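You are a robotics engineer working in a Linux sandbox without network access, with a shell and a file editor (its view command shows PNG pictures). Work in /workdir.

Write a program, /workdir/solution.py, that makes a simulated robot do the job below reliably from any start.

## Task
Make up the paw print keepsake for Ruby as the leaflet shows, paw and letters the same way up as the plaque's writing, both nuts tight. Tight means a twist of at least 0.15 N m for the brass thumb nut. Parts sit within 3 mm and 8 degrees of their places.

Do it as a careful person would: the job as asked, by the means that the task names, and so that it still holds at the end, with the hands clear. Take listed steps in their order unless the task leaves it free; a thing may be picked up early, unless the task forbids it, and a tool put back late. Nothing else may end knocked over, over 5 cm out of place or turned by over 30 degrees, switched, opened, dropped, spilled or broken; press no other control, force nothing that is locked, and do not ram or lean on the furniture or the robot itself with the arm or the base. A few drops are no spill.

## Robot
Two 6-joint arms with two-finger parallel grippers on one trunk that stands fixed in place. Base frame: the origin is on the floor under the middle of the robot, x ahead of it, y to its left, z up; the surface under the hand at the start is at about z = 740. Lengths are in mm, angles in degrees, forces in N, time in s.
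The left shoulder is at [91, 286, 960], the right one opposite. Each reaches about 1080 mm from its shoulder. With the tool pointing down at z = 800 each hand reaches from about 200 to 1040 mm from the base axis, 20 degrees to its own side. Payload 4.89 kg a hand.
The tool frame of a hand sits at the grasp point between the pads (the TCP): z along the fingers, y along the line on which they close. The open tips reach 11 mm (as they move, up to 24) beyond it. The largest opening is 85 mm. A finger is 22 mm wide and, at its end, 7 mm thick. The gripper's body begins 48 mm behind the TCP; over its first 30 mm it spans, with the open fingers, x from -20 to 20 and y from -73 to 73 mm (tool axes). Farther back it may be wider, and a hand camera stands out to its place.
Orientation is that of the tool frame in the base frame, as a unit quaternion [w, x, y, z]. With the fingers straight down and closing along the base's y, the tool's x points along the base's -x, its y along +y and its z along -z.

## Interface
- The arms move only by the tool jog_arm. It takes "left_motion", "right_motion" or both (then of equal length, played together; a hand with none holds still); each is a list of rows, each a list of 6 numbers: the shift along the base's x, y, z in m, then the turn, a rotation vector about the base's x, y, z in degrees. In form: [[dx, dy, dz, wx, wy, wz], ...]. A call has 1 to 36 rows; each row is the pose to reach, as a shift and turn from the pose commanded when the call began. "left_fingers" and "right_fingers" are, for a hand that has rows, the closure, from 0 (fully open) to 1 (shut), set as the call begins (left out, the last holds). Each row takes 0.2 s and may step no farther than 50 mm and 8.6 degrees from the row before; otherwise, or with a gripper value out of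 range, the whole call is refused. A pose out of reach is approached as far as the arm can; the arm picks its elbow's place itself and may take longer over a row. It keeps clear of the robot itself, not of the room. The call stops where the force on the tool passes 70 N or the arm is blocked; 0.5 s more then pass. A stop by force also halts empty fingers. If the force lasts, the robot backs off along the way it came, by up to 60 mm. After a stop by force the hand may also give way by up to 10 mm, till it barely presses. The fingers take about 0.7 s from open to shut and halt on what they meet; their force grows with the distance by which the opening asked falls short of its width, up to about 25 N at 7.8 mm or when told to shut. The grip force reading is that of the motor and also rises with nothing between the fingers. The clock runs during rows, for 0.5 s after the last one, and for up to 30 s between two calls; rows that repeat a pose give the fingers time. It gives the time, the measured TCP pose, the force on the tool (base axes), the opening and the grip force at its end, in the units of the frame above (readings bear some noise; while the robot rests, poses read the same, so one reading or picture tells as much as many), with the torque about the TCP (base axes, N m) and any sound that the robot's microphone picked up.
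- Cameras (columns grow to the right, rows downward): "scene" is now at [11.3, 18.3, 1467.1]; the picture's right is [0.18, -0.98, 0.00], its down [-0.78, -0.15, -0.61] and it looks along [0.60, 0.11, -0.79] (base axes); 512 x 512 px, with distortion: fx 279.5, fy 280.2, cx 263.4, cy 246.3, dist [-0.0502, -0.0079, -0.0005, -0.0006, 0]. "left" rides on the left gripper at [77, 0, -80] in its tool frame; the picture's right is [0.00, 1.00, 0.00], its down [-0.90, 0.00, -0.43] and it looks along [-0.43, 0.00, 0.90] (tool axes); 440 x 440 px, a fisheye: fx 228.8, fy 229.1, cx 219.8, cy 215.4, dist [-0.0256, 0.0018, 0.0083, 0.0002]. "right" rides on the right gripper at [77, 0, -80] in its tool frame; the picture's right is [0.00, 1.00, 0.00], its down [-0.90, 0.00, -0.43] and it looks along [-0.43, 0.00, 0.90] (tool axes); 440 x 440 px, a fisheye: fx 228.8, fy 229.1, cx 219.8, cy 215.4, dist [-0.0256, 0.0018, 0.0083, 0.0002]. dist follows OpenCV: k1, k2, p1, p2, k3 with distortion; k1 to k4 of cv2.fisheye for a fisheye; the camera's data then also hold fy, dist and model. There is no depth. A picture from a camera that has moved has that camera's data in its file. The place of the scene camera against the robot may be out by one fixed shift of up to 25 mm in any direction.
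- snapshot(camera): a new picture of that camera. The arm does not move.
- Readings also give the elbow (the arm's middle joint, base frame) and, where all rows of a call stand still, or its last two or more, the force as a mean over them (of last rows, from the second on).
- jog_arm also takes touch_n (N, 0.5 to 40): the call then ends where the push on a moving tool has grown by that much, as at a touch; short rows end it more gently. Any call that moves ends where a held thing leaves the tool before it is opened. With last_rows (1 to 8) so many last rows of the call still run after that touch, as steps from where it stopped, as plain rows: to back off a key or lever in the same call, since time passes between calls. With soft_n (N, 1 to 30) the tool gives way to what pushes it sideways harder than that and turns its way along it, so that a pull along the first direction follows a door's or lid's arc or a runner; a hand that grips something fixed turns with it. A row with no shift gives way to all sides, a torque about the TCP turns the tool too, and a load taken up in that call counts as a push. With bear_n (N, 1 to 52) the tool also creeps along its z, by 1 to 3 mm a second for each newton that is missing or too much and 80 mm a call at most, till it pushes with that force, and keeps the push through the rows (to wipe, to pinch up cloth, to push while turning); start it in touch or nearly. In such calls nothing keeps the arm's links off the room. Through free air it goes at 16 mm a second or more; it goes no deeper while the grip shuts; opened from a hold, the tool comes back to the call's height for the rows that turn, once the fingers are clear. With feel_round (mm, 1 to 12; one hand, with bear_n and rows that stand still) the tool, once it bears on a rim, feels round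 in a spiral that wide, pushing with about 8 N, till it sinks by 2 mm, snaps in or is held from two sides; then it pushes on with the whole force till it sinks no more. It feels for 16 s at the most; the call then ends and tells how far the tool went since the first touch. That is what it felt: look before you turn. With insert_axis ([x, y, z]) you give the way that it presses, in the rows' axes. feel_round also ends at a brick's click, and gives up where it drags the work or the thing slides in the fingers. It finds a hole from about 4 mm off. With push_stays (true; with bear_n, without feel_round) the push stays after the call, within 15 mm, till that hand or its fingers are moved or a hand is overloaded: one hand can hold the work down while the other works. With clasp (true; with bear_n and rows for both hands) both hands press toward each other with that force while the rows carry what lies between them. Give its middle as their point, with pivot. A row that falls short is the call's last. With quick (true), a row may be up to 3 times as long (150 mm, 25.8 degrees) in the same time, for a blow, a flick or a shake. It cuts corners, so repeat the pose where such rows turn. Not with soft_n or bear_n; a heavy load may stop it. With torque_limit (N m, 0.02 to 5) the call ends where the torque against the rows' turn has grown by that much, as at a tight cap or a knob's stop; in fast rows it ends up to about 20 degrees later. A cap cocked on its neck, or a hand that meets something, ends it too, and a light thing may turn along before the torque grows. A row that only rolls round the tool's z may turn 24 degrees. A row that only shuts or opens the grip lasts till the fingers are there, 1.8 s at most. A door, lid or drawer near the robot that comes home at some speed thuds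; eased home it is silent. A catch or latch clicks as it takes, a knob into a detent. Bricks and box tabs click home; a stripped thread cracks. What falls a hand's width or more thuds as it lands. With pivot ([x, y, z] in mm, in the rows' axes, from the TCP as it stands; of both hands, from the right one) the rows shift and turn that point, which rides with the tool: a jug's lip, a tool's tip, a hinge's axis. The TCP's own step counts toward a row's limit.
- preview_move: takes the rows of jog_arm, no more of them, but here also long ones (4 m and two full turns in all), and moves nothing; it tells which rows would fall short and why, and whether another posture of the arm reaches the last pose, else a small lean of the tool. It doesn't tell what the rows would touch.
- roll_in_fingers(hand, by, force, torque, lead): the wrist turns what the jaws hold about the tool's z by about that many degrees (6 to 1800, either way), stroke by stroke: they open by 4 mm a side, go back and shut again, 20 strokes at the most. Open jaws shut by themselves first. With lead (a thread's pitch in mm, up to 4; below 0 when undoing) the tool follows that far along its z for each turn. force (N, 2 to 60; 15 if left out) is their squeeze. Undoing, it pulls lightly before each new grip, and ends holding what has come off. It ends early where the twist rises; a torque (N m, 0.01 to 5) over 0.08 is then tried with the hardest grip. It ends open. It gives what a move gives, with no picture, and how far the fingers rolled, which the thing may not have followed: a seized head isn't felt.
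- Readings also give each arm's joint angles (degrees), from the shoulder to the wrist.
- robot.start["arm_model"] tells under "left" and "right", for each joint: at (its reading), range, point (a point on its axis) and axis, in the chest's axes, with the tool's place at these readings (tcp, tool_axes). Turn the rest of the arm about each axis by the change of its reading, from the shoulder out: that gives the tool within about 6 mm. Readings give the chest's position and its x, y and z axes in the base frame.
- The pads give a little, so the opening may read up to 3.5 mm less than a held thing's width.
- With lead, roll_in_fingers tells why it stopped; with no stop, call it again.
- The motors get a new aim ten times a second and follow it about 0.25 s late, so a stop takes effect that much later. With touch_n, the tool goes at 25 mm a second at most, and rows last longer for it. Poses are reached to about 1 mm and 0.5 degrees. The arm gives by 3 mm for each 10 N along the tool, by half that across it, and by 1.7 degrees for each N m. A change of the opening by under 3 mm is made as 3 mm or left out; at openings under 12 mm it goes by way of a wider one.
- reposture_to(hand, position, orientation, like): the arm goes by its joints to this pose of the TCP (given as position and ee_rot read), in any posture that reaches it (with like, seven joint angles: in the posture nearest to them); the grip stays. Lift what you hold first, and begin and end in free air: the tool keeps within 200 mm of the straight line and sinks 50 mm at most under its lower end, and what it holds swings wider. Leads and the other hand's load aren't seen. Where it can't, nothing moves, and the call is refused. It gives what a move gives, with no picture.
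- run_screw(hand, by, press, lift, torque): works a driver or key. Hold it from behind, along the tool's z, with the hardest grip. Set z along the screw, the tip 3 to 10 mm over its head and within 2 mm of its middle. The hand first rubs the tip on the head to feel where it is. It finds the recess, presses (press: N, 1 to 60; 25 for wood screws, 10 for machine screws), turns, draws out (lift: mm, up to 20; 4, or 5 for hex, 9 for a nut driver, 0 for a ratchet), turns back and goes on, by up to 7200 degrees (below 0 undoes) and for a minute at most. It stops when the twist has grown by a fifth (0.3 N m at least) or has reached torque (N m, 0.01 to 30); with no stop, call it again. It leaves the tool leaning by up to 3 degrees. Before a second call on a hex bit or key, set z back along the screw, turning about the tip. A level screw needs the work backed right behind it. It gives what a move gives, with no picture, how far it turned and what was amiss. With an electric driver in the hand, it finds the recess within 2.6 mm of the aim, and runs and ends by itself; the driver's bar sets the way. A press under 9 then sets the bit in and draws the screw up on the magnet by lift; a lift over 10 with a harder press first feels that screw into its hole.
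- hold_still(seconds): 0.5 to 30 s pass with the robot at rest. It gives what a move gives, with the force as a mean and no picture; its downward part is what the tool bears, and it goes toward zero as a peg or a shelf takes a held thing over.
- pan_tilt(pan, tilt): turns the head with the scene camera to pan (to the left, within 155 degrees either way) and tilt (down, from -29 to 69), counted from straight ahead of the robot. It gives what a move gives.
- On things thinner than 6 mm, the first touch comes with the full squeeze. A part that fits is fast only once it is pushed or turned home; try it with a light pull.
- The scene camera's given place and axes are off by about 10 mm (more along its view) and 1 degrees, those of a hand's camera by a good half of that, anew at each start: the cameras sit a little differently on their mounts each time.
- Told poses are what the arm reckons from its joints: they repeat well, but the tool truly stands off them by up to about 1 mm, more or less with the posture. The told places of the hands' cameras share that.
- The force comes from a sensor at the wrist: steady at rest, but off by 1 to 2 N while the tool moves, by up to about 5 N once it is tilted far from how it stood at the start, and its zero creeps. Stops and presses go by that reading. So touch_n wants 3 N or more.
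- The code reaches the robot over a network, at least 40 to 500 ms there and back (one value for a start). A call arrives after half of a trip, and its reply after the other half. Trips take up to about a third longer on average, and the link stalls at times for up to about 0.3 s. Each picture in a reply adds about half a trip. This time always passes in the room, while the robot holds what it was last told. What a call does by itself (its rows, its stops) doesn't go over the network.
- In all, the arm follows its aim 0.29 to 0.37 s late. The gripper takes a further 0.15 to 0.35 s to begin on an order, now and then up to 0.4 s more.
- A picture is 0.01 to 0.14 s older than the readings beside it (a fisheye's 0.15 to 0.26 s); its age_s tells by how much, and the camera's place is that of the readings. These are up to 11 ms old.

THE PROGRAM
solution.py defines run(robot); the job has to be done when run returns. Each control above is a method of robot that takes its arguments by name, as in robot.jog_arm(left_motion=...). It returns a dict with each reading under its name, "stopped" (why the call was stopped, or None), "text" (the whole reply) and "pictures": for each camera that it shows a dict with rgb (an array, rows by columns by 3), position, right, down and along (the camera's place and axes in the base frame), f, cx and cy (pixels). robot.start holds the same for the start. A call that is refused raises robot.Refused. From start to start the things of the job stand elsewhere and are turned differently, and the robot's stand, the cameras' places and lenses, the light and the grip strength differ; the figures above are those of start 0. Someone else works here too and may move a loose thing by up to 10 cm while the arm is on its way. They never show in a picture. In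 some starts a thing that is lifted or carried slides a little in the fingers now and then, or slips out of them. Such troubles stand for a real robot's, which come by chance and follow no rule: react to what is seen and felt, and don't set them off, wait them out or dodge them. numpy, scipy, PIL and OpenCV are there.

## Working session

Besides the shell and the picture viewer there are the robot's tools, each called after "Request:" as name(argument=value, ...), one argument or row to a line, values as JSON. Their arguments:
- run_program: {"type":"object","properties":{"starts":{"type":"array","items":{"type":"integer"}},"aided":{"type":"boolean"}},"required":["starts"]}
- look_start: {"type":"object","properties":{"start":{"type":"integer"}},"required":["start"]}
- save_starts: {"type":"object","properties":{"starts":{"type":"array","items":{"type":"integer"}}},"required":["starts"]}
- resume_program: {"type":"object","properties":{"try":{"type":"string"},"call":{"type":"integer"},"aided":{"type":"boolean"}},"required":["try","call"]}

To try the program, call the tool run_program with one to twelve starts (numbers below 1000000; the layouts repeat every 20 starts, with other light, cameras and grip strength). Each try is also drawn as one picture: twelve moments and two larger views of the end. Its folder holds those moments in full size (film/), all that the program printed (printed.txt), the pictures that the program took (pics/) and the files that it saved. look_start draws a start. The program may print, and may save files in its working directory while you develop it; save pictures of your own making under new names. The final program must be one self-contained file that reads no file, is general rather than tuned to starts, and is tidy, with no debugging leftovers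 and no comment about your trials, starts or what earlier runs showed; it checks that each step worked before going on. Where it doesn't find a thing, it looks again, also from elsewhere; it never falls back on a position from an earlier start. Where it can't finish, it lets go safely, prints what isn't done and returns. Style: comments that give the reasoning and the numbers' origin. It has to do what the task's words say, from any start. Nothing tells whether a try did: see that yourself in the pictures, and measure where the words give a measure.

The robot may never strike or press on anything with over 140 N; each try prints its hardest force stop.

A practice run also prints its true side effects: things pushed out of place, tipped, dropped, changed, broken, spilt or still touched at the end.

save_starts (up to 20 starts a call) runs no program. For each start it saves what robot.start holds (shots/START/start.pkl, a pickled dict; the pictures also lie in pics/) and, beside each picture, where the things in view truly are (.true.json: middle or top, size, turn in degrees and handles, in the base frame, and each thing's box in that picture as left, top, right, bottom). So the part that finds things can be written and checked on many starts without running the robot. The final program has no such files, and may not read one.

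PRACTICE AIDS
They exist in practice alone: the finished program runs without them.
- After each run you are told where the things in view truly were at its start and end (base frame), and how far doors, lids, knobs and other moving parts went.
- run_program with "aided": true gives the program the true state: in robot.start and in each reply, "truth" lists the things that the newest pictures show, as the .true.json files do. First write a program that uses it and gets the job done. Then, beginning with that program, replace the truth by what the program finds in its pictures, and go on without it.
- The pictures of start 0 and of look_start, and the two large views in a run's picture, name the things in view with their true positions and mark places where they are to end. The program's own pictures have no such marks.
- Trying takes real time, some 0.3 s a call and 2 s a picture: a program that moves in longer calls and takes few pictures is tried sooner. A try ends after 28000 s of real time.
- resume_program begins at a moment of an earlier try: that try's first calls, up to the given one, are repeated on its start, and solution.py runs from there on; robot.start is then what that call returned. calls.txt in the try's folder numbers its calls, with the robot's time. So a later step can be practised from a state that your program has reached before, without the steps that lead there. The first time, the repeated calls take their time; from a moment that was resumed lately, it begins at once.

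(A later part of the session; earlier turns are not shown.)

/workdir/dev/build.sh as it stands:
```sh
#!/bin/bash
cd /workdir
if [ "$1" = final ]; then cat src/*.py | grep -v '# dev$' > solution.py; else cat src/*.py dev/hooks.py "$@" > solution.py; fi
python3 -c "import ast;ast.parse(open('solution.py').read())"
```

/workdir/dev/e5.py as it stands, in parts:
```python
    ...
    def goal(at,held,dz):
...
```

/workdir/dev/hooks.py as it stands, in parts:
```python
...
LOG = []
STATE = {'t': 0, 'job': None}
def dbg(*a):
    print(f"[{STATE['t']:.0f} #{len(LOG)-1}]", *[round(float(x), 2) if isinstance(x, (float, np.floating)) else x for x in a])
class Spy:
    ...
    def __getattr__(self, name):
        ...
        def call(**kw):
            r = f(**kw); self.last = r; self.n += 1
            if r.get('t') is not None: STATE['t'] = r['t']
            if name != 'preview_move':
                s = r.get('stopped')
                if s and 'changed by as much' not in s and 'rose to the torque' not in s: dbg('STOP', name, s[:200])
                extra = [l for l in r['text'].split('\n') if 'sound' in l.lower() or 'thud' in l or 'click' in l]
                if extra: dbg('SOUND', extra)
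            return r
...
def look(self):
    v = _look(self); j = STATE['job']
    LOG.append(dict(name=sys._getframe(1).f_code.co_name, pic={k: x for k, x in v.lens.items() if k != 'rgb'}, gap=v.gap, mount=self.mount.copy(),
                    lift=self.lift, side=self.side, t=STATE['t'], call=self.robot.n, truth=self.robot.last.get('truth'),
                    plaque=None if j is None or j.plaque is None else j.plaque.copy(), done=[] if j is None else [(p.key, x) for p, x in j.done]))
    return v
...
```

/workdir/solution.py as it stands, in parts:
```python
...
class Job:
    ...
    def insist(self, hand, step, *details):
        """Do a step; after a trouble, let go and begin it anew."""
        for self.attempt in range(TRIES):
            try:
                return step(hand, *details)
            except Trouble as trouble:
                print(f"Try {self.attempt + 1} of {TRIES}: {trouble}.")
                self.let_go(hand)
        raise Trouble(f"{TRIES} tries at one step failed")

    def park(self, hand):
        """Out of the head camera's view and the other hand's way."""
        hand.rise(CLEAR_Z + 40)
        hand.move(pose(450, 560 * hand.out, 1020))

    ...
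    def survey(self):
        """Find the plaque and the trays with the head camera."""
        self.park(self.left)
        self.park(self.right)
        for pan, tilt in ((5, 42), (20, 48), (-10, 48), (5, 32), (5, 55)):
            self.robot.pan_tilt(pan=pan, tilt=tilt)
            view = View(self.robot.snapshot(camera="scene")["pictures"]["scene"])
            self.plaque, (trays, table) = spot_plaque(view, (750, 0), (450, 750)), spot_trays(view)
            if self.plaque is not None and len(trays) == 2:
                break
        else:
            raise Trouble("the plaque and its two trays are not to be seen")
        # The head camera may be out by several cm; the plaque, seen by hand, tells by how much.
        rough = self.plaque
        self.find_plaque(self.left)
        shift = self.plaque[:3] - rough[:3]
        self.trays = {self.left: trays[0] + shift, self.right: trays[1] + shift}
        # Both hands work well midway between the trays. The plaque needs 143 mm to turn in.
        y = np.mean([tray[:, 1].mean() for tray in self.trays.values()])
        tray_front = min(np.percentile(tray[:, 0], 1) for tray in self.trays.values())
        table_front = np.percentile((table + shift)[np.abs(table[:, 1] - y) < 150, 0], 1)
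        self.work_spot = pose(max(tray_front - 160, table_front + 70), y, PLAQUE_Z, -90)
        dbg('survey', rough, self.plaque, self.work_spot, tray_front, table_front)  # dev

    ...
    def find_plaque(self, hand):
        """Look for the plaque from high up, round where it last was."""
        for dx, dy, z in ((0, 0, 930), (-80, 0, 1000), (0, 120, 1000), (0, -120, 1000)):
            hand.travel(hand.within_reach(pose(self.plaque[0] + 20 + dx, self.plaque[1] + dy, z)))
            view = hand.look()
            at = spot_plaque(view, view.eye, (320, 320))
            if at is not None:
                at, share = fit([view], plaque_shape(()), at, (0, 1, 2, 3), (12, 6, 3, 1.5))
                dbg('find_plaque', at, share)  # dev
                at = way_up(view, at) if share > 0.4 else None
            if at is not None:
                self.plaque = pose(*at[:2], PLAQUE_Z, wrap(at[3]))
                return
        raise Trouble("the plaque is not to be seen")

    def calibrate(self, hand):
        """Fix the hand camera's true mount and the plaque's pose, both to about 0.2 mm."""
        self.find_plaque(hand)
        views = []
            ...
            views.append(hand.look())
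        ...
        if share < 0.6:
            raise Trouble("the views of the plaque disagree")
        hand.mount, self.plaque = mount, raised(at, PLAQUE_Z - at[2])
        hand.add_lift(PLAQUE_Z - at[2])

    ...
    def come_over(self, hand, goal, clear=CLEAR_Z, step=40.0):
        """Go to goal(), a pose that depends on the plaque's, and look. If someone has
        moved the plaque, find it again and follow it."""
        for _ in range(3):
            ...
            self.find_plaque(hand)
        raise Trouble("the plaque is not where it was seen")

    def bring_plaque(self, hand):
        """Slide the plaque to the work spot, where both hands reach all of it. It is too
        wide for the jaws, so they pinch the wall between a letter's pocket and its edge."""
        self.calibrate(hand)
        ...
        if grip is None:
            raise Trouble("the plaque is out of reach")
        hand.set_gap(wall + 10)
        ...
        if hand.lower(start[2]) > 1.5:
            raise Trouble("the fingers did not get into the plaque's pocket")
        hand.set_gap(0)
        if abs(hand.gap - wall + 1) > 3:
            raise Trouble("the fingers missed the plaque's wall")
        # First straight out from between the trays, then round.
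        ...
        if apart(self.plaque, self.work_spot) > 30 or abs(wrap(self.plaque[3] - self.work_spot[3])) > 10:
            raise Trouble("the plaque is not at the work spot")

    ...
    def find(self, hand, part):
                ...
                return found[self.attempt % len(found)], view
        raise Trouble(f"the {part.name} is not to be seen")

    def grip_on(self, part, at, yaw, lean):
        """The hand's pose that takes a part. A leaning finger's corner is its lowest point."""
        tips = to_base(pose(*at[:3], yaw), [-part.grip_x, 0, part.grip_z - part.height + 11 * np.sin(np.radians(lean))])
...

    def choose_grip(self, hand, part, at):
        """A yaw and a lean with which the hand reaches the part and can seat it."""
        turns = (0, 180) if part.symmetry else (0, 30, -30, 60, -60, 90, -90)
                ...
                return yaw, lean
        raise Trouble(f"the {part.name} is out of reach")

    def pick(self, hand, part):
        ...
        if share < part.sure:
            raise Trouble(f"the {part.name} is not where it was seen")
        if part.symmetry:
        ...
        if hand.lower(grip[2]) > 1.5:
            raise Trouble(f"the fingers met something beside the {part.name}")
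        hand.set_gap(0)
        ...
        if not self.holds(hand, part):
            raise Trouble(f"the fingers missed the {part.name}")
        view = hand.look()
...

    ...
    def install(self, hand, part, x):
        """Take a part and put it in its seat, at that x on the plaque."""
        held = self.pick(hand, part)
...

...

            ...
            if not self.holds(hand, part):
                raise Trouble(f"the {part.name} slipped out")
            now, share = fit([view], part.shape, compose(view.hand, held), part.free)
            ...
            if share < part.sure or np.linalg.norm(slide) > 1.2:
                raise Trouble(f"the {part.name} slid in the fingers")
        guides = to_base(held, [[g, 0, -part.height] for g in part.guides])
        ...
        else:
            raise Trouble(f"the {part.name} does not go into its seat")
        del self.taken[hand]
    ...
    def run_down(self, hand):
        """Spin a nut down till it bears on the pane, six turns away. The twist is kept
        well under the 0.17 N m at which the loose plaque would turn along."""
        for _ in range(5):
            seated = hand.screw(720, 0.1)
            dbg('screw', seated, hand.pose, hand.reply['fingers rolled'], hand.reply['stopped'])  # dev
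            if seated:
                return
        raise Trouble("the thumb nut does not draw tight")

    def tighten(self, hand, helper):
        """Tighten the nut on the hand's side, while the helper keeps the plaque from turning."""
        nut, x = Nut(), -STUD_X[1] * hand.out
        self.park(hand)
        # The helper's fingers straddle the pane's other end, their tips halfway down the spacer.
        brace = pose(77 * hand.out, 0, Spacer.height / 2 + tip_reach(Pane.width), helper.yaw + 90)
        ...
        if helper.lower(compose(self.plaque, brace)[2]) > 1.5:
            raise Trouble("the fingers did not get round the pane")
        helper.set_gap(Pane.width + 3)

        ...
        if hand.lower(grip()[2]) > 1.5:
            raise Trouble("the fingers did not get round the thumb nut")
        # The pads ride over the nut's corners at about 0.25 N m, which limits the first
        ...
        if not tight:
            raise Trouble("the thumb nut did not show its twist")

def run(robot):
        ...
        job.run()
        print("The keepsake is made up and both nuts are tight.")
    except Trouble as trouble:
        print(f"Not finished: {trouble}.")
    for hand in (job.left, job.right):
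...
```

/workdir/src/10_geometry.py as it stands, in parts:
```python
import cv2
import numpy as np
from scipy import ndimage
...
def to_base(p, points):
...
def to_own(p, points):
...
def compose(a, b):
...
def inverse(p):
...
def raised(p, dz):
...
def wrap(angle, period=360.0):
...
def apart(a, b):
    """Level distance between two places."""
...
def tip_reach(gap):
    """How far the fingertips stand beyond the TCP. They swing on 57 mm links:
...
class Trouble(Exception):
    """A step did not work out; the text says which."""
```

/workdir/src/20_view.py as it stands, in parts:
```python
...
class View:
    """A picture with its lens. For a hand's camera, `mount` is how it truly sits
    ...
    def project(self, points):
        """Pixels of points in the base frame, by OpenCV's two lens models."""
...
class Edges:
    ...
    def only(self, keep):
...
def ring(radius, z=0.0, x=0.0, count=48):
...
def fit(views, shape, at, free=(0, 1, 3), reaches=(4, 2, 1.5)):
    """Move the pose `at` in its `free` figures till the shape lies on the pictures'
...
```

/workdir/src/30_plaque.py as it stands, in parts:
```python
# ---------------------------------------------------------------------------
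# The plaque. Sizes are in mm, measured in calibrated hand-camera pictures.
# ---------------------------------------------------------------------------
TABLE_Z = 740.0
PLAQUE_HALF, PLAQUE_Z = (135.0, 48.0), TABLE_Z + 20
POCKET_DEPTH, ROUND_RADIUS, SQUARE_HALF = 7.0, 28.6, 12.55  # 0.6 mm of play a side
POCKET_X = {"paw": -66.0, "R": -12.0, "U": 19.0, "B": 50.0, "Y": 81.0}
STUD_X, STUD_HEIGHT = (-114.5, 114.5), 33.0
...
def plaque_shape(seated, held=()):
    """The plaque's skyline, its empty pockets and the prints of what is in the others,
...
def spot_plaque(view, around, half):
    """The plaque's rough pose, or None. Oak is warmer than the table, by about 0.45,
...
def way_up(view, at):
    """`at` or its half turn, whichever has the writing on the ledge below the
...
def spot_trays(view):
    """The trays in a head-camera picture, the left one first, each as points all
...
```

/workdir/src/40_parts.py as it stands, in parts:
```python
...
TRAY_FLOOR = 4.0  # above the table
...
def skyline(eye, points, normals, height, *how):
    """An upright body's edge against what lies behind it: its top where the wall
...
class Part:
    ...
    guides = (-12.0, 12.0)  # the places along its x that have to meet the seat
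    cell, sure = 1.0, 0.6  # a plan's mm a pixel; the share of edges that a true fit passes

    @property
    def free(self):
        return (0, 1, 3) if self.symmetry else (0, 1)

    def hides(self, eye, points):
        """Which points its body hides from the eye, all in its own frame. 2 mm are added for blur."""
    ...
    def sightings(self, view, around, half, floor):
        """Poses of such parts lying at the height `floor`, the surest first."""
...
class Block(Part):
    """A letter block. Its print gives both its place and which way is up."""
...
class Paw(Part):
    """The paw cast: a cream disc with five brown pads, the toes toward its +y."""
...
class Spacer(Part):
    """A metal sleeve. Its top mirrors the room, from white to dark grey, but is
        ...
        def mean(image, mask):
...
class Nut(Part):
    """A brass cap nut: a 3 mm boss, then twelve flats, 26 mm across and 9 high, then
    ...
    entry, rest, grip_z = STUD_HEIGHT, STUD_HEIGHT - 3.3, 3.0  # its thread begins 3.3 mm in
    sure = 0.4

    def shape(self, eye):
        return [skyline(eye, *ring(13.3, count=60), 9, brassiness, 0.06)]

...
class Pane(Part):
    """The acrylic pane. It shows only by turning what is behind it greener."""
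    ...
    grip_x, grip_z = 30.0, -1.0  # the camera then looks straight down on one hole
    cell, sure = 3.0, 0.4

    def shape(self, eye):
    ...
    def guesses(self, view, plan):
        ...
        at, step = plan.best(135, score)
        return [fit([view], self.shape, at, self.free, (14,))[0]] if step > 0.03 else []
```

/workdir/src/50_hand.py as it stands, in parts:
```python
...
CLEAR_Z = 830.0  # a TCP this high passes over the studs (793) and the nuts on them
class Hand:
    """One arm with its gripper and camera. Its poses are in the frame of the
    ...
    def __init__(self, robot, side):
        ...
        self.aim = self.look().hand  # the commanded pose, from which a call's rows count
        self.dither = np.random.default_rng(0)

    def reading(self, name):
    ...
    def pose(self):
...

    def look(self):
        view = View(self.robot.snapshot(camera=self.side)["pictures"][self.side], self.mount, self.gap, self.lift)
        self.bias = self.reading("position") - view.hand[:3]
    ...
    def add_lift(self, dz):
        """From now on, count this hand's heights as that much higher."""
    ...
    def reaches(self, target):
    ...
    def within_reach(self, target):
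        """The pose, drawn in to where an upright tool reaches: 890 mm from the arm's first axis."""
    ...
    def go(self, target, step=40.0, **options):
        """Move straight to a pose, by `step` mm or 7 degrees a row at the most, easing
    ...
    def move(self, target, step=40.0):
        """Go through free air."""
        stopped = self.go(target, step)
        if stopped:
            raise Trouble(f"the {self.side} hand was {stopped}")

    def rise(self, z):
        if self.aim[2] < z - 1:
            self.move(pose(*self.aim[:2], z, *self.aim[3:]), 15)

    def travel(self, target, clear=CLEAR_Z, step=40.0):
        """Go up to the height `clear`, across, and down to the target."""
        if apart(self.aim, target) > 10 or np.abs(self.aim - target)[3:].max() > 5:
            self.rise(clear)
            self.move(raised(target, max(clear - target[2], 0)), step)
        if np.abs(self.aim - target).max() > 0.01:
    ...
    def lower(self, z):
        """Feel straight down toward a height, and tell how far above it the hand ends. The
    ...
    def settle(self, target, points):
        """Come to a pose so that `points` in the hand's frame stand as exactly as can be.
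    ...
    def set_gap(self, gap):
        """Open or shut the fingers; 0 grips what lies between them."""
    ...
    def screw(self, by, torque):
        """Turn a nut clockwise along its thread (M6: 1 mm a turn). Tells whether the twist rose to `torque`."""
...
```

```bash
cd /workdir; cp -r src tmp/src_v1; python3 - <<'E'
s=open('src/40_parts.py').read()
s=s.replace('''    cell, sure = 1.0, 0.6  # a plan's mm a pixel; the share of edges that a true fit passes
''','''    cell, sure = 1.0, 0.6  # a plan's mm a pixel; the share of edges that a true fit passes
    blur = 0.6  # mm by which two sightings of it in the fingers may differ without a slide
    sink = 2.5  # a hand that stops more than this above the seat has not got it in
''')
s=s.replace('''    sure = 0.4

    def shape(self, eye):
        return [skyline(eye, *ring(13.3''','''    sure, blur, sink = 0.4, 2.0, 1.6

    def shape(self, eye):
        return [skyline(eye, *ring(13.3''')
s=s.replace('''    cell, sure = 3.0, 0.4
''','''    cell, sure, blur = 3.0, 0.4, 1.1
''')
s=s.replace("if step > 0.03 else","if step > 0.05 else")
open('src/40_parts.py','w').write(s)

s=open('src/50_hand.py').read()
s=s.replace('''        self.dither = np.random.default_rng(0)
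''','''        self.part = self.held = None  # what it carries, and that part's pose in the hand's frame
        self.dither = np.random.default_rng(0)
''')
s=s.replace('''    def look(self):''','''    @property
    def holds(self):
        return self.part is not None and -3.5 < self.gap - self.part.width < 1.5  # the pads give by up to 3.5 mm

    def look(self):''')
open('src/50_hand.py','w').write(s)

s=open('dev/hooks.py').read()
s=s.replace('''    print(f"[{STATE['t']:.0f} #{len(LOG)-1}]", *[round(float(x), 2) if isinstance(x, (float, np.floating)) else x for x in a])''',
'''    with open('dbg.txt', 'a') as f:
        _print(f"[{STATE['t']:.0f} #{len(LOG)-1} c{STATE['n']}]", *[round(float(x), 2) if isinstance(x, (float, np.floating)) else x for x in a], file=f)
_print = print
def print(*a):
    dbg('PRINT', *a); _print(*a)''')
s=s.replace("STATE = {'t': 0, 'job': None}","STATE = {'t': 0, 'job': None, 'n': 0}")
s=s.replace("self.n += 1","self.n += 1; STATE['n'] = self.n")
s=s.replace("done=[] if j is None else [(p.key, x) for p, x in j.done]))","seated=[] if j is None else [(p.key, at.copy()) for p, at in j.seated],\n                    part=getattr(self, 'part', None) and self.part.key, held=None if getattr(self, 'held', None) is None else self.held.copy()))")
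open('dev/hooks.py','w').write(s)
E
cat > src/60_job.py <<'E'


# ---------------------------------------------------------------------------
# The job
# ---------------------------------------------------------------------------

CARRY = STUD_HEIGHT + 8  # a carried part's foot above the plaque: just over studs and nuts
RAILS = 14.0  # the pane lies on two rails in its tray, this far above the table
PANE_TOP = Spacer.height + Pane.height  # above the plaque
TRIES = 10
# Aims round a seat, in the hand's frame. A seat takes its part from 1 mm off, and
# the camera is least sure along the hand's x.
AIMS = [(0, 0), (0, 0), (1, 0), (-1, 0), (0, 1), (0, -1), (2, 0), (-2, 0)]


class Job:
    def __init__(self, robot):
        self.robot = robot
        self.left, self.right = Hand(robot, "left"), Hand(robot, "right")
        self.plaque = self.work_spot = None
        self.trays = {}  # each hand's tray, as points all over it
        self.seated = []  # each part that is in its seat, with its pose in the plaque's frame
        self.home = None  # where the part in hand lay
        self.attempt = 0

    def run(self):
        """The leaflet's steps in its order. The left tray has the paw and the letters."""
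        self.insist(self.left, self.survey)
        self.insist(self.left, self.bring_plaque)
        for part in [Paw()] + [Block(letter) for letter in "RUBY"]:
            self.insist(self.left, self.install, part, POCKET_X[part.key])
        self.park(self.left)
        self.insist(self.right, self.calibrate)
        for part, x in [(Spacer(), x) for x in STUD_X] + [(Pane(), 0.0)] + [(Nut(), x) for x in STUD_X]:
            self.insist(self.right, self.install, part, x)
        self.insist(self.right, self.tighten, self.left)
        self.insist(self.left, self.tighten, self.right)

    def insist(self, hand, step, *details):
        """Do a step; after a trouble, let go and begin it anew."""
        for self.attempt in range(TRIES):
            try:
                return step(hand, *details)
            except Trouble as trouble:
                print(f"Try {self.attempt + 1} of {TRIES}: {trouble}.")
                self.let_go(self.left)
                self.let_go(self.right)
        raise Trouble(f"{TRIES} tries at one step failed")

    def park(self, hand):
        """Out of the head camera's view and the other hand's way."""
        hand.rise(CLEAR_Z + 40)
        hand.go(pose(450, 560 * hand.out, 1020))

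    # -- The table ----------------------------------------------------------

    def survey(self, hand):
        """Find the plaque and the trays with the head camera."""
        self.park(self.left)
        self.park(self.right)
        for pan, tilt in np.roll([(5, 42), (20, 48), (-10, 48), (5, 32), (5, 55)], -self.attempt, 0).tolist():
            self.robot.pan_tilt(pan=pan, tilt=tilt)
            view = View(self.robot.snapshot(camera="scene")["pictures"]["scene"])
            self.plaque, (trays, table) = spot_plaque(view, (750, 0), (450, 750)), spot_trays(view)
            if self.plaque is not None and len(trays) == 2:
                break
        else:
            raise Trouble("the plaque and its two trays are not to be seen")
        # The head camera may be out by several cm; the plaque, seen by hand, tells by how much.
        rough = self.plaque
        self.find_plaque(hand)
        shift = self.plaque[:3] - rough[:3]
        self.trays = {self.left: trays[0] + shift, self.right: trays[1] + shift}
        # Both hands work well midway between the trays. The plaque needs 143 mm to turn in.
        y = np.mean([tray[:, 1].mean() for tray in self.trays.values()])
        tray_front = min(np.percentile(tray[:, 0], 1) for tray in self.trays.values())
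        table_front = np.percentile((table + shift)[np.abs(table[:, 1] - y) < 150, 0], 1)
        self.work_spot = pose(max(tray_front - 160, table_front + 70), y, PLAQUE_Z, -90)
        dbg('survey', rough, self.plaque, self.work_spot, tray_front, table_front)  # dev

    # -- The plaque ---------------------------------------------------------

    def on_plaque(self, x, z, yaw=0.0):
        return compose(self.plaque, pose(x, 0, z, yaw))

    def find_plaque(self, hand):
        """Look for the plaque from high up, round where it last was."""
        for dx, dy, z in ((0, 0, 930), (-80, 0, 1000), (0, 120, 1000), (0, -120, 1000)):
            hand.travel(hand.within_reach(pose(self.plaque[0] + 20 + dx, self.plaque[1] + dy, z)))
            view = hand.look()
            at = spot_plaque(view, view.eye, (320, 320))
            if at is not None:
                at, share = fit([view], plaque_outline, at, (0, 1, 2, 3), (12, 6, 3, 1.5))
                dbg('find_plaque', at, share)  # dev
                at = way_up(view, at) if share > 0.4 else None
            if at is not None:
                self.plaque = pose(*at[:2], PLAQUE_Z, wrap(at[3]))
                return
        raise Trouble("the plaque is not to be seen")

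    def calibrate(self, hand):
        """Fix the hand camera's true mount and the plaque's pose, both to about 0.2 mm."""
        self.find_plaque(hand)
        views = []
        for dx, yaw, lean in ((-20, -hand.yaw, 0), (-20, 0, 0), (-40, 0, 20), (-20, hand.yaw, 0)):
            hand.travel(hand.within_reach(pose(self.plaque[0] + dx, self.plaque[1], 860, yaw, lean)))
            views.append(hand.look())
        mount, at, share = calibrate(views, self.plaque, plaque_shape(self.seated))
        dbg('calibrate', mount, at, share)  # dev
        if share < 0.6:
            raise Trouble("the views of the plaque disagree")
        hand.mount, self.plaque = mount, raised(at, PLAQUE_Z - at[2])
        hand.add_lift(PLAQUE_Z - at[2])

    def track_plaque(self, view, in_the_way):
        """Bring the plaque's pose up to date; False if it is no longer there. The parts
        that may hide some of it come as pairs with their poses."""
        shape = plaque_shape(self.seated, [(part, compose(inverse(self.plaque), at)) for part, at in in_the_way])
        at, share = fit([view], shape, self.plaque, reaches=(6, 3, 1.5))
        # The long sides fit wherever the plaque has slid along them, so the cross edges must too.
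        crosswise = fit([view], lambda eye: [e.only(np.abs(e.normals[:, 0]) > 0.7) for e in shape(eye)], at, (), (1.5,))[1]
        dbg('track', (at - self.plaque)[[0, 1, 3]], share, crosswise)  # dev
        if min(share, crosswise) < 0.65:
            return False
        self.plaque = at
        return True

    def come_over(self, hand, goal, clear=CLEAR_Z, step=40.0):
        """Go to goal(), a pose that depends on the plaque's, and look. If someone has
        moved the plaque, find it again and follow it."""
        for _ in range(3):
            hand.travel(goal(), clear, step)
            view = hand.look()
            if self.track_plaque(view, [(hand.part, compose(view.hand, hand.held))] if hand.holds else []):
                return view
            self.find_plaque(hand)
        raise Trouble("the plaque is not where it was seen")

    def at_work_spot(self):
        return apart(self.plaque, self.work_spot) < 30 and abs(wrap(self.plaque[3] - self.work_spot[3])) < 10

    def bring_plaque(self, hand):
        """Slide the plaque to the work spot, where both hands reach all of it. It is too
        wide for the jaws, so they pinch the wall between a letter's pocket and its edge."""
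        self.calibrate(hand)
        if self.at_work_spot():
            return
        wall, middle = PLAQUE_HALF[1] - SQUARE_HALF, (PLAQUE_HALF[1] + SQUARE_HALF) / 2
        depth = tip_reach(wall) - 4  # the TCP above the plaque, with the tips 4 mm in
        grips = [pose(POCKET_X[c], middle * side, depth, yaw) for c in "RUBY" for side in (1, -1) for yaw in (0, 180)]
        grips = [g for g in grips if abs(compose(self.plaque, g)[3]) < 135]
        grips.sort(key=lambda g: abs(compose(self.plaque, g)[3] - compose(self.work_spot, g)[3]) + abs(g[0]))
        grip = next((g for g in grips if hand.reaches(raised(compose(self.plaque, g), 50))), None)
        if grip is None:
            raise Trouble("the plaque is out of reach")
        hand.set_gap(wall + 10)
        self.come_over(hand, lambda: raised(compose(self.plaque, grip), 50))
        start = compose(self.plaque, grip)
        hand.move(raised(start, 10), 20)
        if hand.lower(start[2]) > 1.5:
            raise Trouble("the fingers did not get into the plaque's pocket")
        hand.set_gap(0)
        if abs(hand.gap - wall + 1) > 3:
            raise Trouble("the fingers missed the plaque's wall")
        # First straight out from between the trays, then round.
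        pulled = start + pose(self.work_spot[0] - self.plaque[0], 0, 0)
        self.plaque = self.work_spot.copy()
        hand.move(pulled, 20)
        hand.move(compose(self.work_spot, grip), 20)
        self.let_go(hand)
        self.calibrate(hand)
        if not self.at_work_spot():
            raise Trouble("the plaque is not at the work spot")

    # -- Taking a part ------------------------------------------------------

    def loose(self, view, part):
        """Sightings of a kind of part, in the tray, on the table or on the plaque, but
        for those that are in their seats."""
        low = TABLE_Z + (RAILS if isinstance(part, Pane) else TRAY_FLOOR)
        high = PLAQUE_Z + (PANE_TOP if isinstance(part, Nut) else 0)
        seats = [view.project(compose(self.plaque, at)[:3]) for other, at in self.seated if other.key == part.key]
        for floor in (low, high):
            found = [at for at in part.sightings(view, view.eye, 220, floor)
                     if np.all(np.abs(to_own(self.plaque, at[:3])[:2]) < PLAQUE_HALF) == (floor == high)
                     and all(apart(view.project(at[:3]), seat) > 12 for seat in seats)]
            if found:
                break
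        return found

    def find(self, hand, part):
        """A loose part's rough pose. The hand looks over its tray first, then between
        there and the plaque, then all round."""
        tray = self.trays[hand].mean(0)
        between = (tray + self.plaque[:3]) / 2
        places = [tray, between, self.plaque[:3]] + [tray + d for d in ((-130, 0, 0), (0, -130, 0), (0, 130, 0), (100, 0, 0))]
        for place in places:
            # The camera stands 77 mm behind the TCP and sees a little more ahead than behind.
            hand.travel(hand.within_reach(pose(place[0], place[1] - 55 * hand.out, 915, hand.yaw)))
            if hand.gap < 80:
                hand.set_gap(85)
            found = self.loose(hand.look(), part)
            dbg('find', part.key, [f[:4] for f in found])  # dev
            if found:
                return found[self.attempt % len(found)]
        raise Trouble(f"the {part.name} is not to be seen")

    def grip_on(self, part, at, yaw, lean):
        """The hand's pose that takes a part. A leaning finger's corner is its lowest point."""
        tips = to_base(pose(*at[:3], yaw), [-part.grip_x, 0, part.grip_z - part.height + 11 * np.sin(np.radians(lean))])
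        return compose(pose(*tips, yaw, lean), pose(0, 0, tip_reach(part.width)))

    def choose_grip(self, hand, part, at):
        """A yaw and a lean with which the hand reaches the part and can seat it."""
        turns = (0, 180) if part.symmetry else (0, 30, -30, 60, -60, 90, -90)
        yaws = [wrap((at[3] if part.symmetry else hand.yaw) + turn) for turn in turns]
        ways = [(yaw, lean) for yaw in yaws for lean in (0, 12, 24) if abs(yaw) < 135]
        ways.sort(key=lambda way: abs(way[0] - hand.yaw) + 3 * way[1])
        for yaw, lean in ways:
            # With room to spare, so that the arm is not at full stretch.
            if hand.reaches(self.grip_on(part, at, yaw, lean) + pose(8, 0, 45)):
                return yaw, lean
        raise Trouble(f"the {part.name} is out of reach")

    def pick(self, hand, part):
        """Take a part, and see how it lies in the fingers."""
        at = self.find(hand, part)
        yaw, lean = self.choose_grip(hand, part, at)
        # One view from straight above and one from the side together give its height too.
        hand.travel(hand.within_reach(pose(*to_base(pose(*at[:3], yaw), [77, 0, 0])[:2], CLEAR_Z, yaw)))
        views = [hand.look()]
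        at = fit(views, part.shape, at, part.free, (10, 5, 2))[0]
        hand.travel(raised(self.grip_on(part, at, yaw, lean), 35))
        views.append(hand.look())
        at, share = fit(views, part.shape, at, part.free + (2,), (8, 4, 2, 1.5))
        dbg('located', part.key, at[:4], share, yaw, lean)  # dev
        if share < part.sure:
            raise Trouble(f"the {part.name} is not where it was seen")
        if part.symmetry:
            yaw += wrap(at[3] - yaw, 180)
        else:
            at[3] = yaw
        grip = self.grip_on(part, at, yaw, lean)
        hand.set_gap(part.width + 16)
        hand.move(raised(grip, part.height), 20)
        if hand.lower(grip[2]) > 1.5:
            raise Trouble(f"the fingers met something beside the {part.name}")
        hand.set_gap(0)
        view = hand.look()
        self.home, share = fit([view], part.shape, at, part.free)
        hand.part, hand.held = part, compose(inverse(view.hand), self.home)
        dbg('gripped', (self.home - at)[[0, 1, 3]], share, hand.held, hand.gap)  # dev
        if not hand.holds or share < 0.6 * part.sure:
            raise Trouble(f"the fingers missed the {part.name}")

    def let_go(self, hand):
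        """Leave the hand empty, open and clear. A part goes back where it lay."""
        if hand.holds:
            back = compose(self.home, inverse(hand.held))
            with suppress(Trouble):  # even then it is set down, not dropped
                hand.travel(raised(back, 12), back[2] - self.home[2] + hand.part.height + PLAQUE_Z + CARRY, 25)
            if hand.holds:
                hand.lower(back[2] - 1)
        hand.part = None
        if hand.gap < 70:
            hand.set_gap(hand.gap + 12)
        hand.rise(CLEAR_Z)

    # -- Seating a part -----------------------------------------------------

    def placing(self, hand, x, foot):
        """The hand's pose that holds its part at that x on the plaque, the foot that far above it."""
        def turned(turn):
            return compose(self.on_plaque(x, foot + hand.part.height, turn), inverse(hand.held))

        if not hand.part.symmetry:
            return turned(180 if x < 0 else 0)  # the camera over the plaque, which it has to follow
        return min(map(turned, np.arange(0, 360, 360 if hand.part.symmetry == 360 else 180)), key=lambda p: abs(p[3] - hand.yaw))

    def hover(self, hand, x, foot):
        """Carry the part there, and make sure that it has not shifted in the fingers."""
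        part = hand.part
        view = self.come_over(hand, lambda: self.placing(hand, x, foot), self.placing(hand, x, CARRY)[2], 25)
        if not hand.holds:
            raise Trouble(f"the {part.name} slipped out")
        before = compose(view.hand, hand.held)
        now, share = fit([view], part.shape, before, part.free)
        dbg('hover', to_own(view.hand, now[:3]) - hand.held[:3], wrap(now[3] - before[3]), share, hand.gap)  # dev
        if share < 0.6 * part.sure or apart(now, before) > part.blur or abs(now[3] - before[3]) > 1.5:
            raise Trouble(f"the {part.name} slid in the fingers")

    def gauge_nut(self, hand, x):
        """Brass mirrors too much to show its height well, and the slanted view turns that
        into an error sideways. So the nut touches the pane beside the stud, then is seen anew."""
        beside = x - np.sign(x) * 28
        self.hover(hand, beside, CARRY)
        hand.move(self.placing(hand, beside, PANE_TOP + 6), 10)
        short = hand.lower(self.placing(hand, beside, PANE_TOP - 4)[2]) - 4
        if abs(short) > 3.3:
            raise Trouble("the thumb nut did not meet the pane as it should")
        hand.held[2] -= short
        hand.rise(self.placing(hand, beside, CARRY)[2])
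        view = hand.look()
        at, share = fit([view], hand.part.shape, compose(view.hand, hand.held), hand.part.free, (6, 3, 1.5))
        dbg('gauge', short, compose(inverse(view.hand), at) - hand.held, share)  # dev
        hand.held = compose(inverse(view.hand), at)

    def install(self, hand, part, x):
        """Take a part and put it in its seat, at that x on the plaque."""
        self.pick(hand, part)
        if isinstance(part, Nut):
            self.gauge_nut(hand, x)
        elif part.entry < STUD_HEIGHT:
            self.hover(hand, x, CARRY)
        guides = to_base(hand.held, [[g, 0, -part.height] for g in part.guides])
        for aim in AIMS:
            self.hover(hand, x, part.entry + 8)
            hand.settle(compose(self.placing(hand, x, part.entry + 2), pose(*aim, 0)), guides)
            short = hand.lower(self.placing(hand, x, part.rest - 1)[2]) - 1
            dbg('lowered', aim, short, hand.pose - self.placing(hand, x, part.rest), hand.reading('force'))  # dev
            if short < part.sink:
                break
        else:
            raise Trouble(f"the {part.name} does not go into its seat")
        hand.part = None
        if isinstance(part, Nut):
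            self.run_down(hand)
        else:
            hand.set_gap(part.width + 12)
        hand.rise(hand.aim[2] + 40)
        view = hand.look()
        seat = pose(x, 0, (PANE_TOP if isinstance(part, Nut) else part.rest) + part.height)
        self.track_plaque(view, [(part, compose(self.plaque, seat))])
        at, share = fit([view], part.shape, compose(self.plaque, seat), part.free)
        at = compose(inverse(self.plaque), at)
        dbg('seated', part.key, (at - seat)[[0, 1, 3]], share)  # dev
        if share < 0.7 * part.sure or apart(at, seat) > 2 or abs(at[3]) > 5:
            raise Trouble(f"the {part.name} does not show in its seat")
        self.seated.append((part, at))

    # -- The nuts -----------------------------------------------------------

    def run_down(self, hand):
        """Spin a nut down till it bears on the pane, six turns away. The twist is kept
        well under the 0.17 N m at which the loose plaque would turn along."""
        for _ in range(4):
            seated = hand.screw(720, 0.1)
            dbg('screw', seated, hand.pose, hand.reply['fingers rolled'], hand.reply['stopped'])  # dev
            if seated:
                return
        raise Trouble("the thumb nut does not draw tight")

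    def tighten(self, hand, helper):
        """Tighten the nut on the hand's side, while the helper keeps the plaque from turning.
        Each hand first sees the plaque for itself, as the two arms' figures differ by a mm or two."""
        nut = Nut()
        self.park(helper)
        self.come_over(hand, lambda: self.on_plaque(0, 100, hand.yaw + 90))
        at = self.on_plaque(-STUD_X[1] * hand.out, PANE_TOP + nut.height)
        self.park(hand)

        # The helper's fingers straddle the pane's other end, their tips halfway down the spacer.
        self.come_over(helper, lambda: self.on_plaque(0, 100, helper.yaw + 90))
        brace = self.on_plaque(77 * hand.out, Spacer.height / 2 + tip_reach(Pane.width), helper.yaw + 90)
        helper.set_gap(Pane.width + 16)
        helper.travel(raised(brace, 22))
        if helper.lower(brace[2]) > 1.5:
            raise Trouble("the fingers did not get round the pane")
        helper.set_gap(Pane.width + 3)

        grip = self.grip_on(nut, at, hand.yaw, 0)
        hand.set_gap(nut.width + 16)
        hand.travel(raised(grip, 35), CLEAR_Z + 40)
        now, share = fit([hand.look()], nut.shape, at, nut.free)
        dbg('nut', (now - at)[:2], share)  # dev
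        if share < 0.7 * nut.sure or apart(now, at) > 2.5:
            raise Trouble("the thumb nut is not where it was seen")
        hand.settle(raised(grip, 14), [[0, 0, 0]])
        if hand.lower(grip[2]) > 1.5:
            raise Trouble("the fingers did not get round the thumb nut")
        # The pads ride over the nut's corners at about 0.25 N m, which limits the first
        # stroke. The second one then has to meet a twist well over the 0.15 N m asked for.
        hand.screw(90, 0.35)
        dbg('ratchet', hand.pose, hand.reply['fingers rolled'], hand.reply['stopped'], hand.reading('torque'))  # dev
        tight = hand.screw(90, 0.2)
        dbg('tight', tight, hand.pose, hand.reply['fingers rolled'], hand.reply['stopped'])  # dev
        tight = tight or hand.screw(90, 0.17)
        if not tight:
            raise Trouble("the thumb nut did not show its twist")
        self.let_go(hand)
        self.let_go(helper)


def run(robot):
    job = Job(robot)
    try:
        job.run()
        print("The keepsake is made up and both nuts are tight.")
    except Trouble as trouble:
        print(f"Not finished: {trouble}.")
    for hand in (job.left, job.right):
        job.let_go(hand)
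        job.park(hand)
E
python3 - <<'E'
s=open('/workdir/src/10_geometry.py').read()
s=s.replace("import cv2\n","from contextlib import suppress\n\nimport cv2\n",1)
open('/workdir/src/10_geometry.py','w').write(s)
s=open('/workdir/src/50_hand.py').read()
s=s.replace('''        if self.aim[2] < z - 1:
            self.move(pose(*self.aim[:2], z, *self.aim[3:]), 15)
''','''        """Go straight up to a height. Gives why it stopped short, or None."""
        return self.go(pose(*self.aim[:2], z, *self.aim[3:]), 15) if self.aim[2] < z - 1 else None
''')
s=s.replace('''        stopped = self.go(target, step)
        if stopped:
            raise Trouble(f"the {self.side} hand was {stopped}")
''','''        self.check(self.go(target, step))

    def check(self, stopped):
        if stopped:
            raise Trouble(f"the {self.side} hand was {stopped}")
''')
s=s.replace("            self.rise(clear)\n","            self.check(self.rise(clear))\n")
open('/workdir/src/50_hand.py','w').write(s)
E
dev/build.sh; grep -n "rolled\|rose to" runs/01[012]_start1/printed.txt | head -20 | cut -c1-300; cat dev/e9.py dev/e10.py | head -50
```

```text
def tr(robot):
    r=robot.snapshot(camera='left'); return [(t['centre'],t['yaw']) for t in things(r,'nut')[:1]+things(r,'oak')]
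def run(robot):
    R=Hand(robot,'right'); R.mount=np.array([-3.86,-0.57,13.57,-0.05,0.47,-0.32])
    L=Hand(robot,'left')
    R.go(raised(R.aim,60),step=15); R.go(pose(590,-15,870,90)); R.set_gap(70)
    R.go(pose(590,-15,790,90),step=15); R.go(pose(590,-15,765,90),step=2,touch_n=4); show(R,'touch')
    R.play([R.aim]*6,bear_n=15,push_stays=True); show(R,'bear'); print(tr(robot))
    L.go(pose(593,177,880,30)); L.set_gap(42); L.go(pose(593,177,825,30),step=15); L.settle(pose(593,177,811,30)); L.set_gap(0); show(L,'at'); print(tr(robot))
    for d in [5]*8+[10]*10+[-3]*10:
        a=L.aim.copy()
        L.play([a-pose(0,0,0,d/2),a-pose(0,0,0,d)]+[a-pose(0,0,0,d)]*3); print(L.pose[2:4],L.reading('force'),L.reading('torque')[2],L.gap,tr(robot))
    L.set_gap(42); show(L,'open')
    L.go(raised(L.aim,60),step=15)
def tr(robot):
    r=robot.snapshot(camera='left'); return [(t['centre'],t['yaw']) for t in things(r,'nut')[:1]+things(r,'oak')]
def turn(L,steps,**o):
    for d in steps:
        a=L.aim.copy()
        L.play([a-pose(0,0,0,d/2),a-pose(0,0,0,d)]+[a-pose(0,0,0,d)]*3,**o); print(L.pose[2:4],L.reading('force'),L.reading('torque')[2],L.gap,tr(L.robot))
def run(robot):
    R=Hand(robot,'right'); R.mount=np.array([-3.86,-0.57,13.57,-0.05,0.47,-0.32])
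    L=Hand(robot,'left')
    R.go(raised(R.aim,60),step=15); R.go(pose(590,-15,870,90)); R.set_gap(0)
    R.go(pose(590,-15,815,90)); R.go(pose(590,-15,800,90),step=2,touch_n=4); show(R,'touch')
    R.play([R.aim]*6,bear_n=15,push_stays=True); show(R,'bear'); print(tr(robot))
    L.go(pose(593,177,880,30)); L.set_gap(42); L.go(pose(593,177,825,30),step=15); L.settle(pose(593,177,811,30)); L.set_gap(0); show(L,'at'); print(tr(robot))
    print('pane pressed'); turn(L,[3]*14+[-3]*10)
    R.go(raised(R.aim,30),step=10); R.set_gap(70); R.go(pose(590,-15,790,90),step=15); R.go(pose(590,-15,765,90),step=2,touch_n=4); show(R,'touch')
    R.play([R.aim]*6,bear_n=15,push_stays=True)
    print('nut pressed'); turn(L,[4]*14,bear_n=6)
    L.set_gap(42); L.settle(pose(593,177,811,L.aim[3])); L.set_gap(0)
    print('free'); turn(L,[3]*6+[-3]*18)
    L.set_gap(42); show(L,'open')
    L.go(raised(L.aim,60),step=15)
```

Request:
run_program(
  starts=[21,43,102,107],
  aided=true,
)

```text
start 21: the program ran to its end; ended at 895 s after 447 calls; force stops 0; side effects: none; picture: runs/018_start21/film.png
truly, at the start (base frame, mm): oak plaque middle [826.0, 102.0, 767.0], turned -87.0 degrees; paw cast middle [905.0, 420.0, 752.0], turned -90.0 degrees; red letter block middle [790.0, 320.0, 753.0], turned -82.0 degrees; yellow letter block middle [795.0, 442.0, 753.0], turned -96.0 degrees; green letter block middle [900.0, 322.0, 753.0], turned -100.0 degrees; blue letter block middle [820.0, 380.0, 753.0], turned -85.0 degrees; acrylic pane middle [909.0, -241.0, 758.0], turned -88.0 degrees; spacer sleeve middle [799.0, -151.0, 752.0], turned -88.0 degrees; spacer sleeve middle [801.0, -211.0, 752.0], turned -88.0 degrees; brass thumb nut middle [804.0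, -276.0, 751.0], turned -88.0 degrees; brass thumb nut middle [806.0, -337.0, 751.0], turned -88.0 degrees; keepsake parts tray middle [847.0, -244.0, 747.0], turned -88.0 degrees
truly, at the end (base frame, mm): oak plaque middle [574.0, 73.0, 767.0], turned -90.0 degrees; paw cast middle [574.0, 139.0, 761.0], turned -90.0 degrees; red letter block middle [574.0, 85.0, 762.0], turned -90.0 degrees; yellow letter block middle [573.0, 54.0, 762.0], turned -90.0 degrees; green letter block middle [574.0, 23.0, 762.0], turned -90.0 degrees; blue letter block middle [574.0, -8.0, 762.0], turned -90.0 degrees; acrylic pane middle [574.0, 73.0, 780.0], turned -90.0 degrees; spacer sleeve middle [574.0, -41.0, 768.0], turned 93.0 degrees; brass thumb nut middle [850.0, -406.0, 751.0], turned -103.0 degrees; brass thumb nut middle [574.0, 187.0, 791.0], turned -87.0 degrees; teal t-shirt middle [684.0, 696.0, 786.0], its own corners (two of the hem, then the upper outer ends) [[641.0, 597.0, 742.0], [660.0, 630.0, 741.0], [724.0, 599.0, 770.0], [710.0, 600.0, 744.0]], the middle of its top edge [706.0, 755.0, 819.0], 13% lying open
Try 1 of 10: the paw cast slid in the fingers.
Try 1 of 10: the thumb nut is not where it was seen.
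Try 2 of 10: the thumb nut is not where it was seen.
Try 3 of 10: the thumb nut is not where it was seen.
Try 4 of 10: the thumb nut is not where it was seen.
Try 5 of 10: the thumb nut is not where it was seen.
Try 6 of 10: the thumb nut is not where it was seen.
Try 7 of 10: the thumb nut is not where it was seen.
Try 8 of 10: the thumb nut is not where it was seen.
Try 9 of 10: the thumb nut is not where it was seen.
Try 10 of 10: the thumb nut is not where it was seen.
Not finished: 10 tries at one step failed.

start 43: the program ran to its end; ended at 1334 s after 810 calls; force stops 0; side effects: none; picture: runs/018_start43/film.png
truly, at the start (base frame, mm): oak plaque middle [876.0, 137.0, 767.0], turned -7.0 degrees; paw cast middle [955.0, 470.0, 752.0], turned -90.0 degrees; red letter block middle [840.0, 370.0, 753.0], turned -82.0 degrees; yellow letter block middle [845.0, 492.0, 753.0], turned -96.0 degrees; green letter block middle [950.0, 372.0, 753.0], turned -100.0 degrees; blue letter block middle [870.0, 430.0, 753.0], turned -85.0 degrees; acrylic pane middle [960.0, -140.0, 758.0], turned -87.0 degrees; spacer sleeve middle [849.0, -50.0, 752.0], turned -87.0 degrees; spacer sleeve middle [852.0, -110.0, 752.0], turned -87.0 degrees; brass thumb nut middle [855.0, -175.0, 751.0], turned -87.0 degrees; brass thumb nut middle [858.0, -237.0, 751.0], turned -87.0 degrees; keepsake parts tray middle [898.0, -143.0, 747.0], turned -87.0 degrees
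truly, at the end (base frame, mm): oak plaque middle [637.0, 148.0, 767.0], turned -90.0 degrees; paw cast middle [638.0, 213.0, 761.0], turned -90.0 degrees; red letter block middle [637.0, 159.0, 762.0], turned -90.0 degrees; yellow letter block middle [637.0, 128.0, 762.0], turned -90.0 degrees; green letter block middle [637.0, 98.0, 762.0], turned -90.0 degrees; blue letter block middle [637.0, 66.0, 762.0], turned -90.0 degrees; acrylic pane middle [639.0, 214.0, 792.0], turned -87.0 degrees; spacer sleeve middle [637.0, 34.0, 768.0], turned 93.0 degrees; spacer sleeve middle [637.0, 261.0, 768.0], turned -88.0 degrees; brass thumb nut middle [854.0, -179.0, 751.0], turned -75.0 degrees; brass thumb nut middle [855.0, -239.0, 751.0], turned -74.0 degrees; teal t-shirt middle [734.0, 746.0, 786.0], its own corners (two of the hem, then the upper outer ends) [[691.0, 647.0, 742.0], [710.0, 680.0, 741.0], [774.0, 649.0, 770.0], [760.0, 650.0, 744.0]], the middle of its top edge [756.0, 805.0, 819.0], 13% lying open
Try 1 of 10: the letter U slid in the fingers.
Try 1 of 10: the spacer is not where it was seen.
Try 1 of 10: the pane does not go into its seat.
Try 2 of 10: the pane does not go into its seat.
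Try 1 of 10: the thumb nut did not meet the pane as it should.
Try 2 of 10: the thumb nut did not meet the pane as it should.
Try 3 of 10: the thumb nut did not meet the pane as it should.
Try 4 of 10: the thumb nut did not meet the pane as it should.
Try 5 of 10: the thumb nut did not meet the pane as it should.
Try 6 of 10: the thumb nut did not meet the pane as it should.
Try 7 of 10: the thumb nut did not meet the pane as it should.
Try 8 of 10: the thumb nut did not meet the pane as it should.
Try 9 of 10: the thumb nut did not meet the pane as it should.
Try 10 of 10: the thumb nut did not meet the pane as it should.
Not finished: 10 tries at one step failed.

start 102: the program ran to its end; ended at 908 s after 498 calls; force stops 0; side effects: none; picture: runs/018_start102/film.png
truly, at the start (base frame, mm): oak plaque middle [779.0, 113.0, 767.0], turned -165.0 degrees; paw cast middle [905.0, 420.0, 752.0], turned -90.0 degrees; red letter block middle [790.0, 320.0, 753.0], turned -82.0 degrees; yellow letter block middle [795.0, 442.0, 753.0], turned -96.0 degrees; green letter block middle [900.0, 322.0, 753.0], turned -100.0 degrees; blue letter block middle [820.0, 380.0, 753.0], turned -85.0 degrees; acrylic pane middle [911.0, -217.0, 758.0], turned -85.0 degrees; spacer sleeve middle [795.0, -132.0, 752.0], turned -85.0 degrees; spacer sleeve middle [801.0, -192.0, 752.0], turned -85.0 degrees; brass thumb nut middle [807.0, -257.0, 751.0], turned -85.0 degrees; brass thumb nut middle [813.0, -319.0, 751.0], turned -85.0 degrees; keepsake parts tray middle [850.0, 380.0, 746.0], turned -90.0 degrees; keepsake parts tray middle [849.0, -223.0, 747.0], turned -85.0 degrees
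truly, at the end (base frame, mm): oak plaque middle [788.0, -77.0, 767.0], turned 167.0 degrees; paw cast middle [852.0, -91.0, 761.0], turned 167.0 degrees; red letter block middle [800.0, -79.0, 762.0], turned 167.0 degrees; yellow letter block middle [769.0, -73.0, 762.0], turned 167.0 degrees; green letter block middle [739.0, -66.0, 762.0], turned 167.0 degrees; blue letter block middle [709.0, -59.0, 762.0], turned 167.0 degrees; acrylic pane middle [586.0, 90.0, 744.0], turned -83.0 degrees; spacer sleeve middle [677.0, -52.0, 768.0], turned 11.0 degrees; brass thumb nut middle [827.0, -320.0, 751.0], turned -96.0 degrees; brass thumb nut middle [820.0, -382.0, 751.0], turned -96.0 degrees; teal t-shirt middle [684.0, 696.0, 786.0], its own corners (two of the hem, then the upper outer ends) [[641.0, 597.0, 742.0], [660.0, 630.0, 741.0], [724.0, 599.0, 770.0], [710.0, 600.0, 744.0]], the middle of its top edge [706.0, 755.0, 819.0], 13% lying open
Try 1 of 10: the pane slid in the fingers.
Try 2 of 10: the plaque is not to be seen.
Try 3 of 10: the plaque is not to be seen.
Try 4 of 10: the plaque is not to be seen.
Try 5 of 10: the right hand was stopped in row 22 (right hand): the held thing left the tool; the commanded pose is now the measured one.
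Try 6 of 10: the fingers missed the pane.
Try 7 of 10: the pane is not where it was seen.
Try 8 of 10: the pane is not to be seen.
Try 9 of 10: the pane is not to be seen.
Try 10 of 10: the pane is not to be seen.
Not finished: 10 tries at one step failed.

start 107: the program ran to its end; ended at 1040 s after 492 calls; force stops 0; side effects: none; picture: runs/018_start107/film.png
truly, at the start (base frame, mm): oak plaque middle [866.0, 172.0, 767.0], turned 83.0 degrees; paw cast middle [959.0, 484.0, 752.0], turned -90.0 degrees; red letter block middle [845.0, 383.0, 753.0], turned -82.0 degrees; yellow letter block middle [849.0, 505.0, 753.0], turned -96.0 degrees; green letter block middle [955.0, 386.0, 753.0], turned -100.0 degrees; blue letter block middle [874.0, 443.0, 753.0], turned -85.0 degrees; acrylic pane middle [962.0, -167.0, 758.0], turned -89.0 degrees; spacer sleeve middle [854.0, -73.0, 752.0], turned -89.0 degrees; spacer sleeve middle [854.0, -133.0, 752.0], turned -89.0 degrees; brass thumb nut middle [855.0, -198.0, 751.0], turned -89.0 degrees; brass thumb nut middle [856.0, -260.0, 751.0], turned -89.0 degrees; teal t-shirt middle [734.0, 746.0, 786.0], its own corners (two of the hem, then the upper outer ends) [[691.0, 647.0, 742.0], [710.0, 680.0, 741.0], [774.0, 649.0, 770.0], [760.0, 650.0, 744.0]], the middle of its top edge [756.0, 805.0, 819.0], 13% lying open
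truly, at the end (base frame, mm): oak plaque middle [629.0, 138.0, 767.0], turned -91.0 degrees; paw cast middle [630.0, 203.0, 761.0], turned -90.0 degrees; red letter block middle [630.0, 150.0, 762.0], turned -91.0 degrees; yellow letter block middle [629.0, 119.0, 762.0], turned -91.0 degrees; green letter block middle [629.0, 88.0, 762.0], turned -90.0 degrees; blue letter block middle [629.0, 57.0, 762.0], turned -90.0 degrees; acrylic pane middle [630.0, 138.0, 780.0], turned -90.0 degrees; spacer sleeve middle [628.0, 24.0, 768.0], turned 90.0 degrees; brass thumb nut middle [855.0, -198.0, 751.0], turned -89.0 degrees; brass thumb nut middle [631.0, 252.0, 791.0], turned -90.0 degrees; teal t-shirt middle [734.0, 746.0, 786.0], its own corners (two of the hem, then the upper outer ends) [[691.0, 647.0, 742.0], [710.0, 680.0, 741.0], [774.0, 649.0, 770.0], [760.0, 650.0, 744.0]], the middle of its top edge [756.0, 805.0, 819.0], 13% lying open
Try 1 of 10: the pane is not where it was seen.
Try 1 of 10: the thumb nut is not where it was seen.
Try 2 of 10: the fingers met something beside the thumb nut.
Try 3 of 10: the fingers met something beside the thumb nut.
Try 4 of 10: the fingers met something beside the thumb nut.
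Try 5 of 10: the fingers met something beside the thumb nut.
Try 6 of 10: the fingers met something beside the thumb nut.
Try 7 of 10: the fingers met something beside the thumb nut.
Try 8 of 10: the fingers met something beside the thumb nut.
Try 9 of 10: the fingers met something beside the thumb nut.
Try 10 of 10: the fingers met something beside the thumb nut.
Not finished: 10 tries at one step failed.
```

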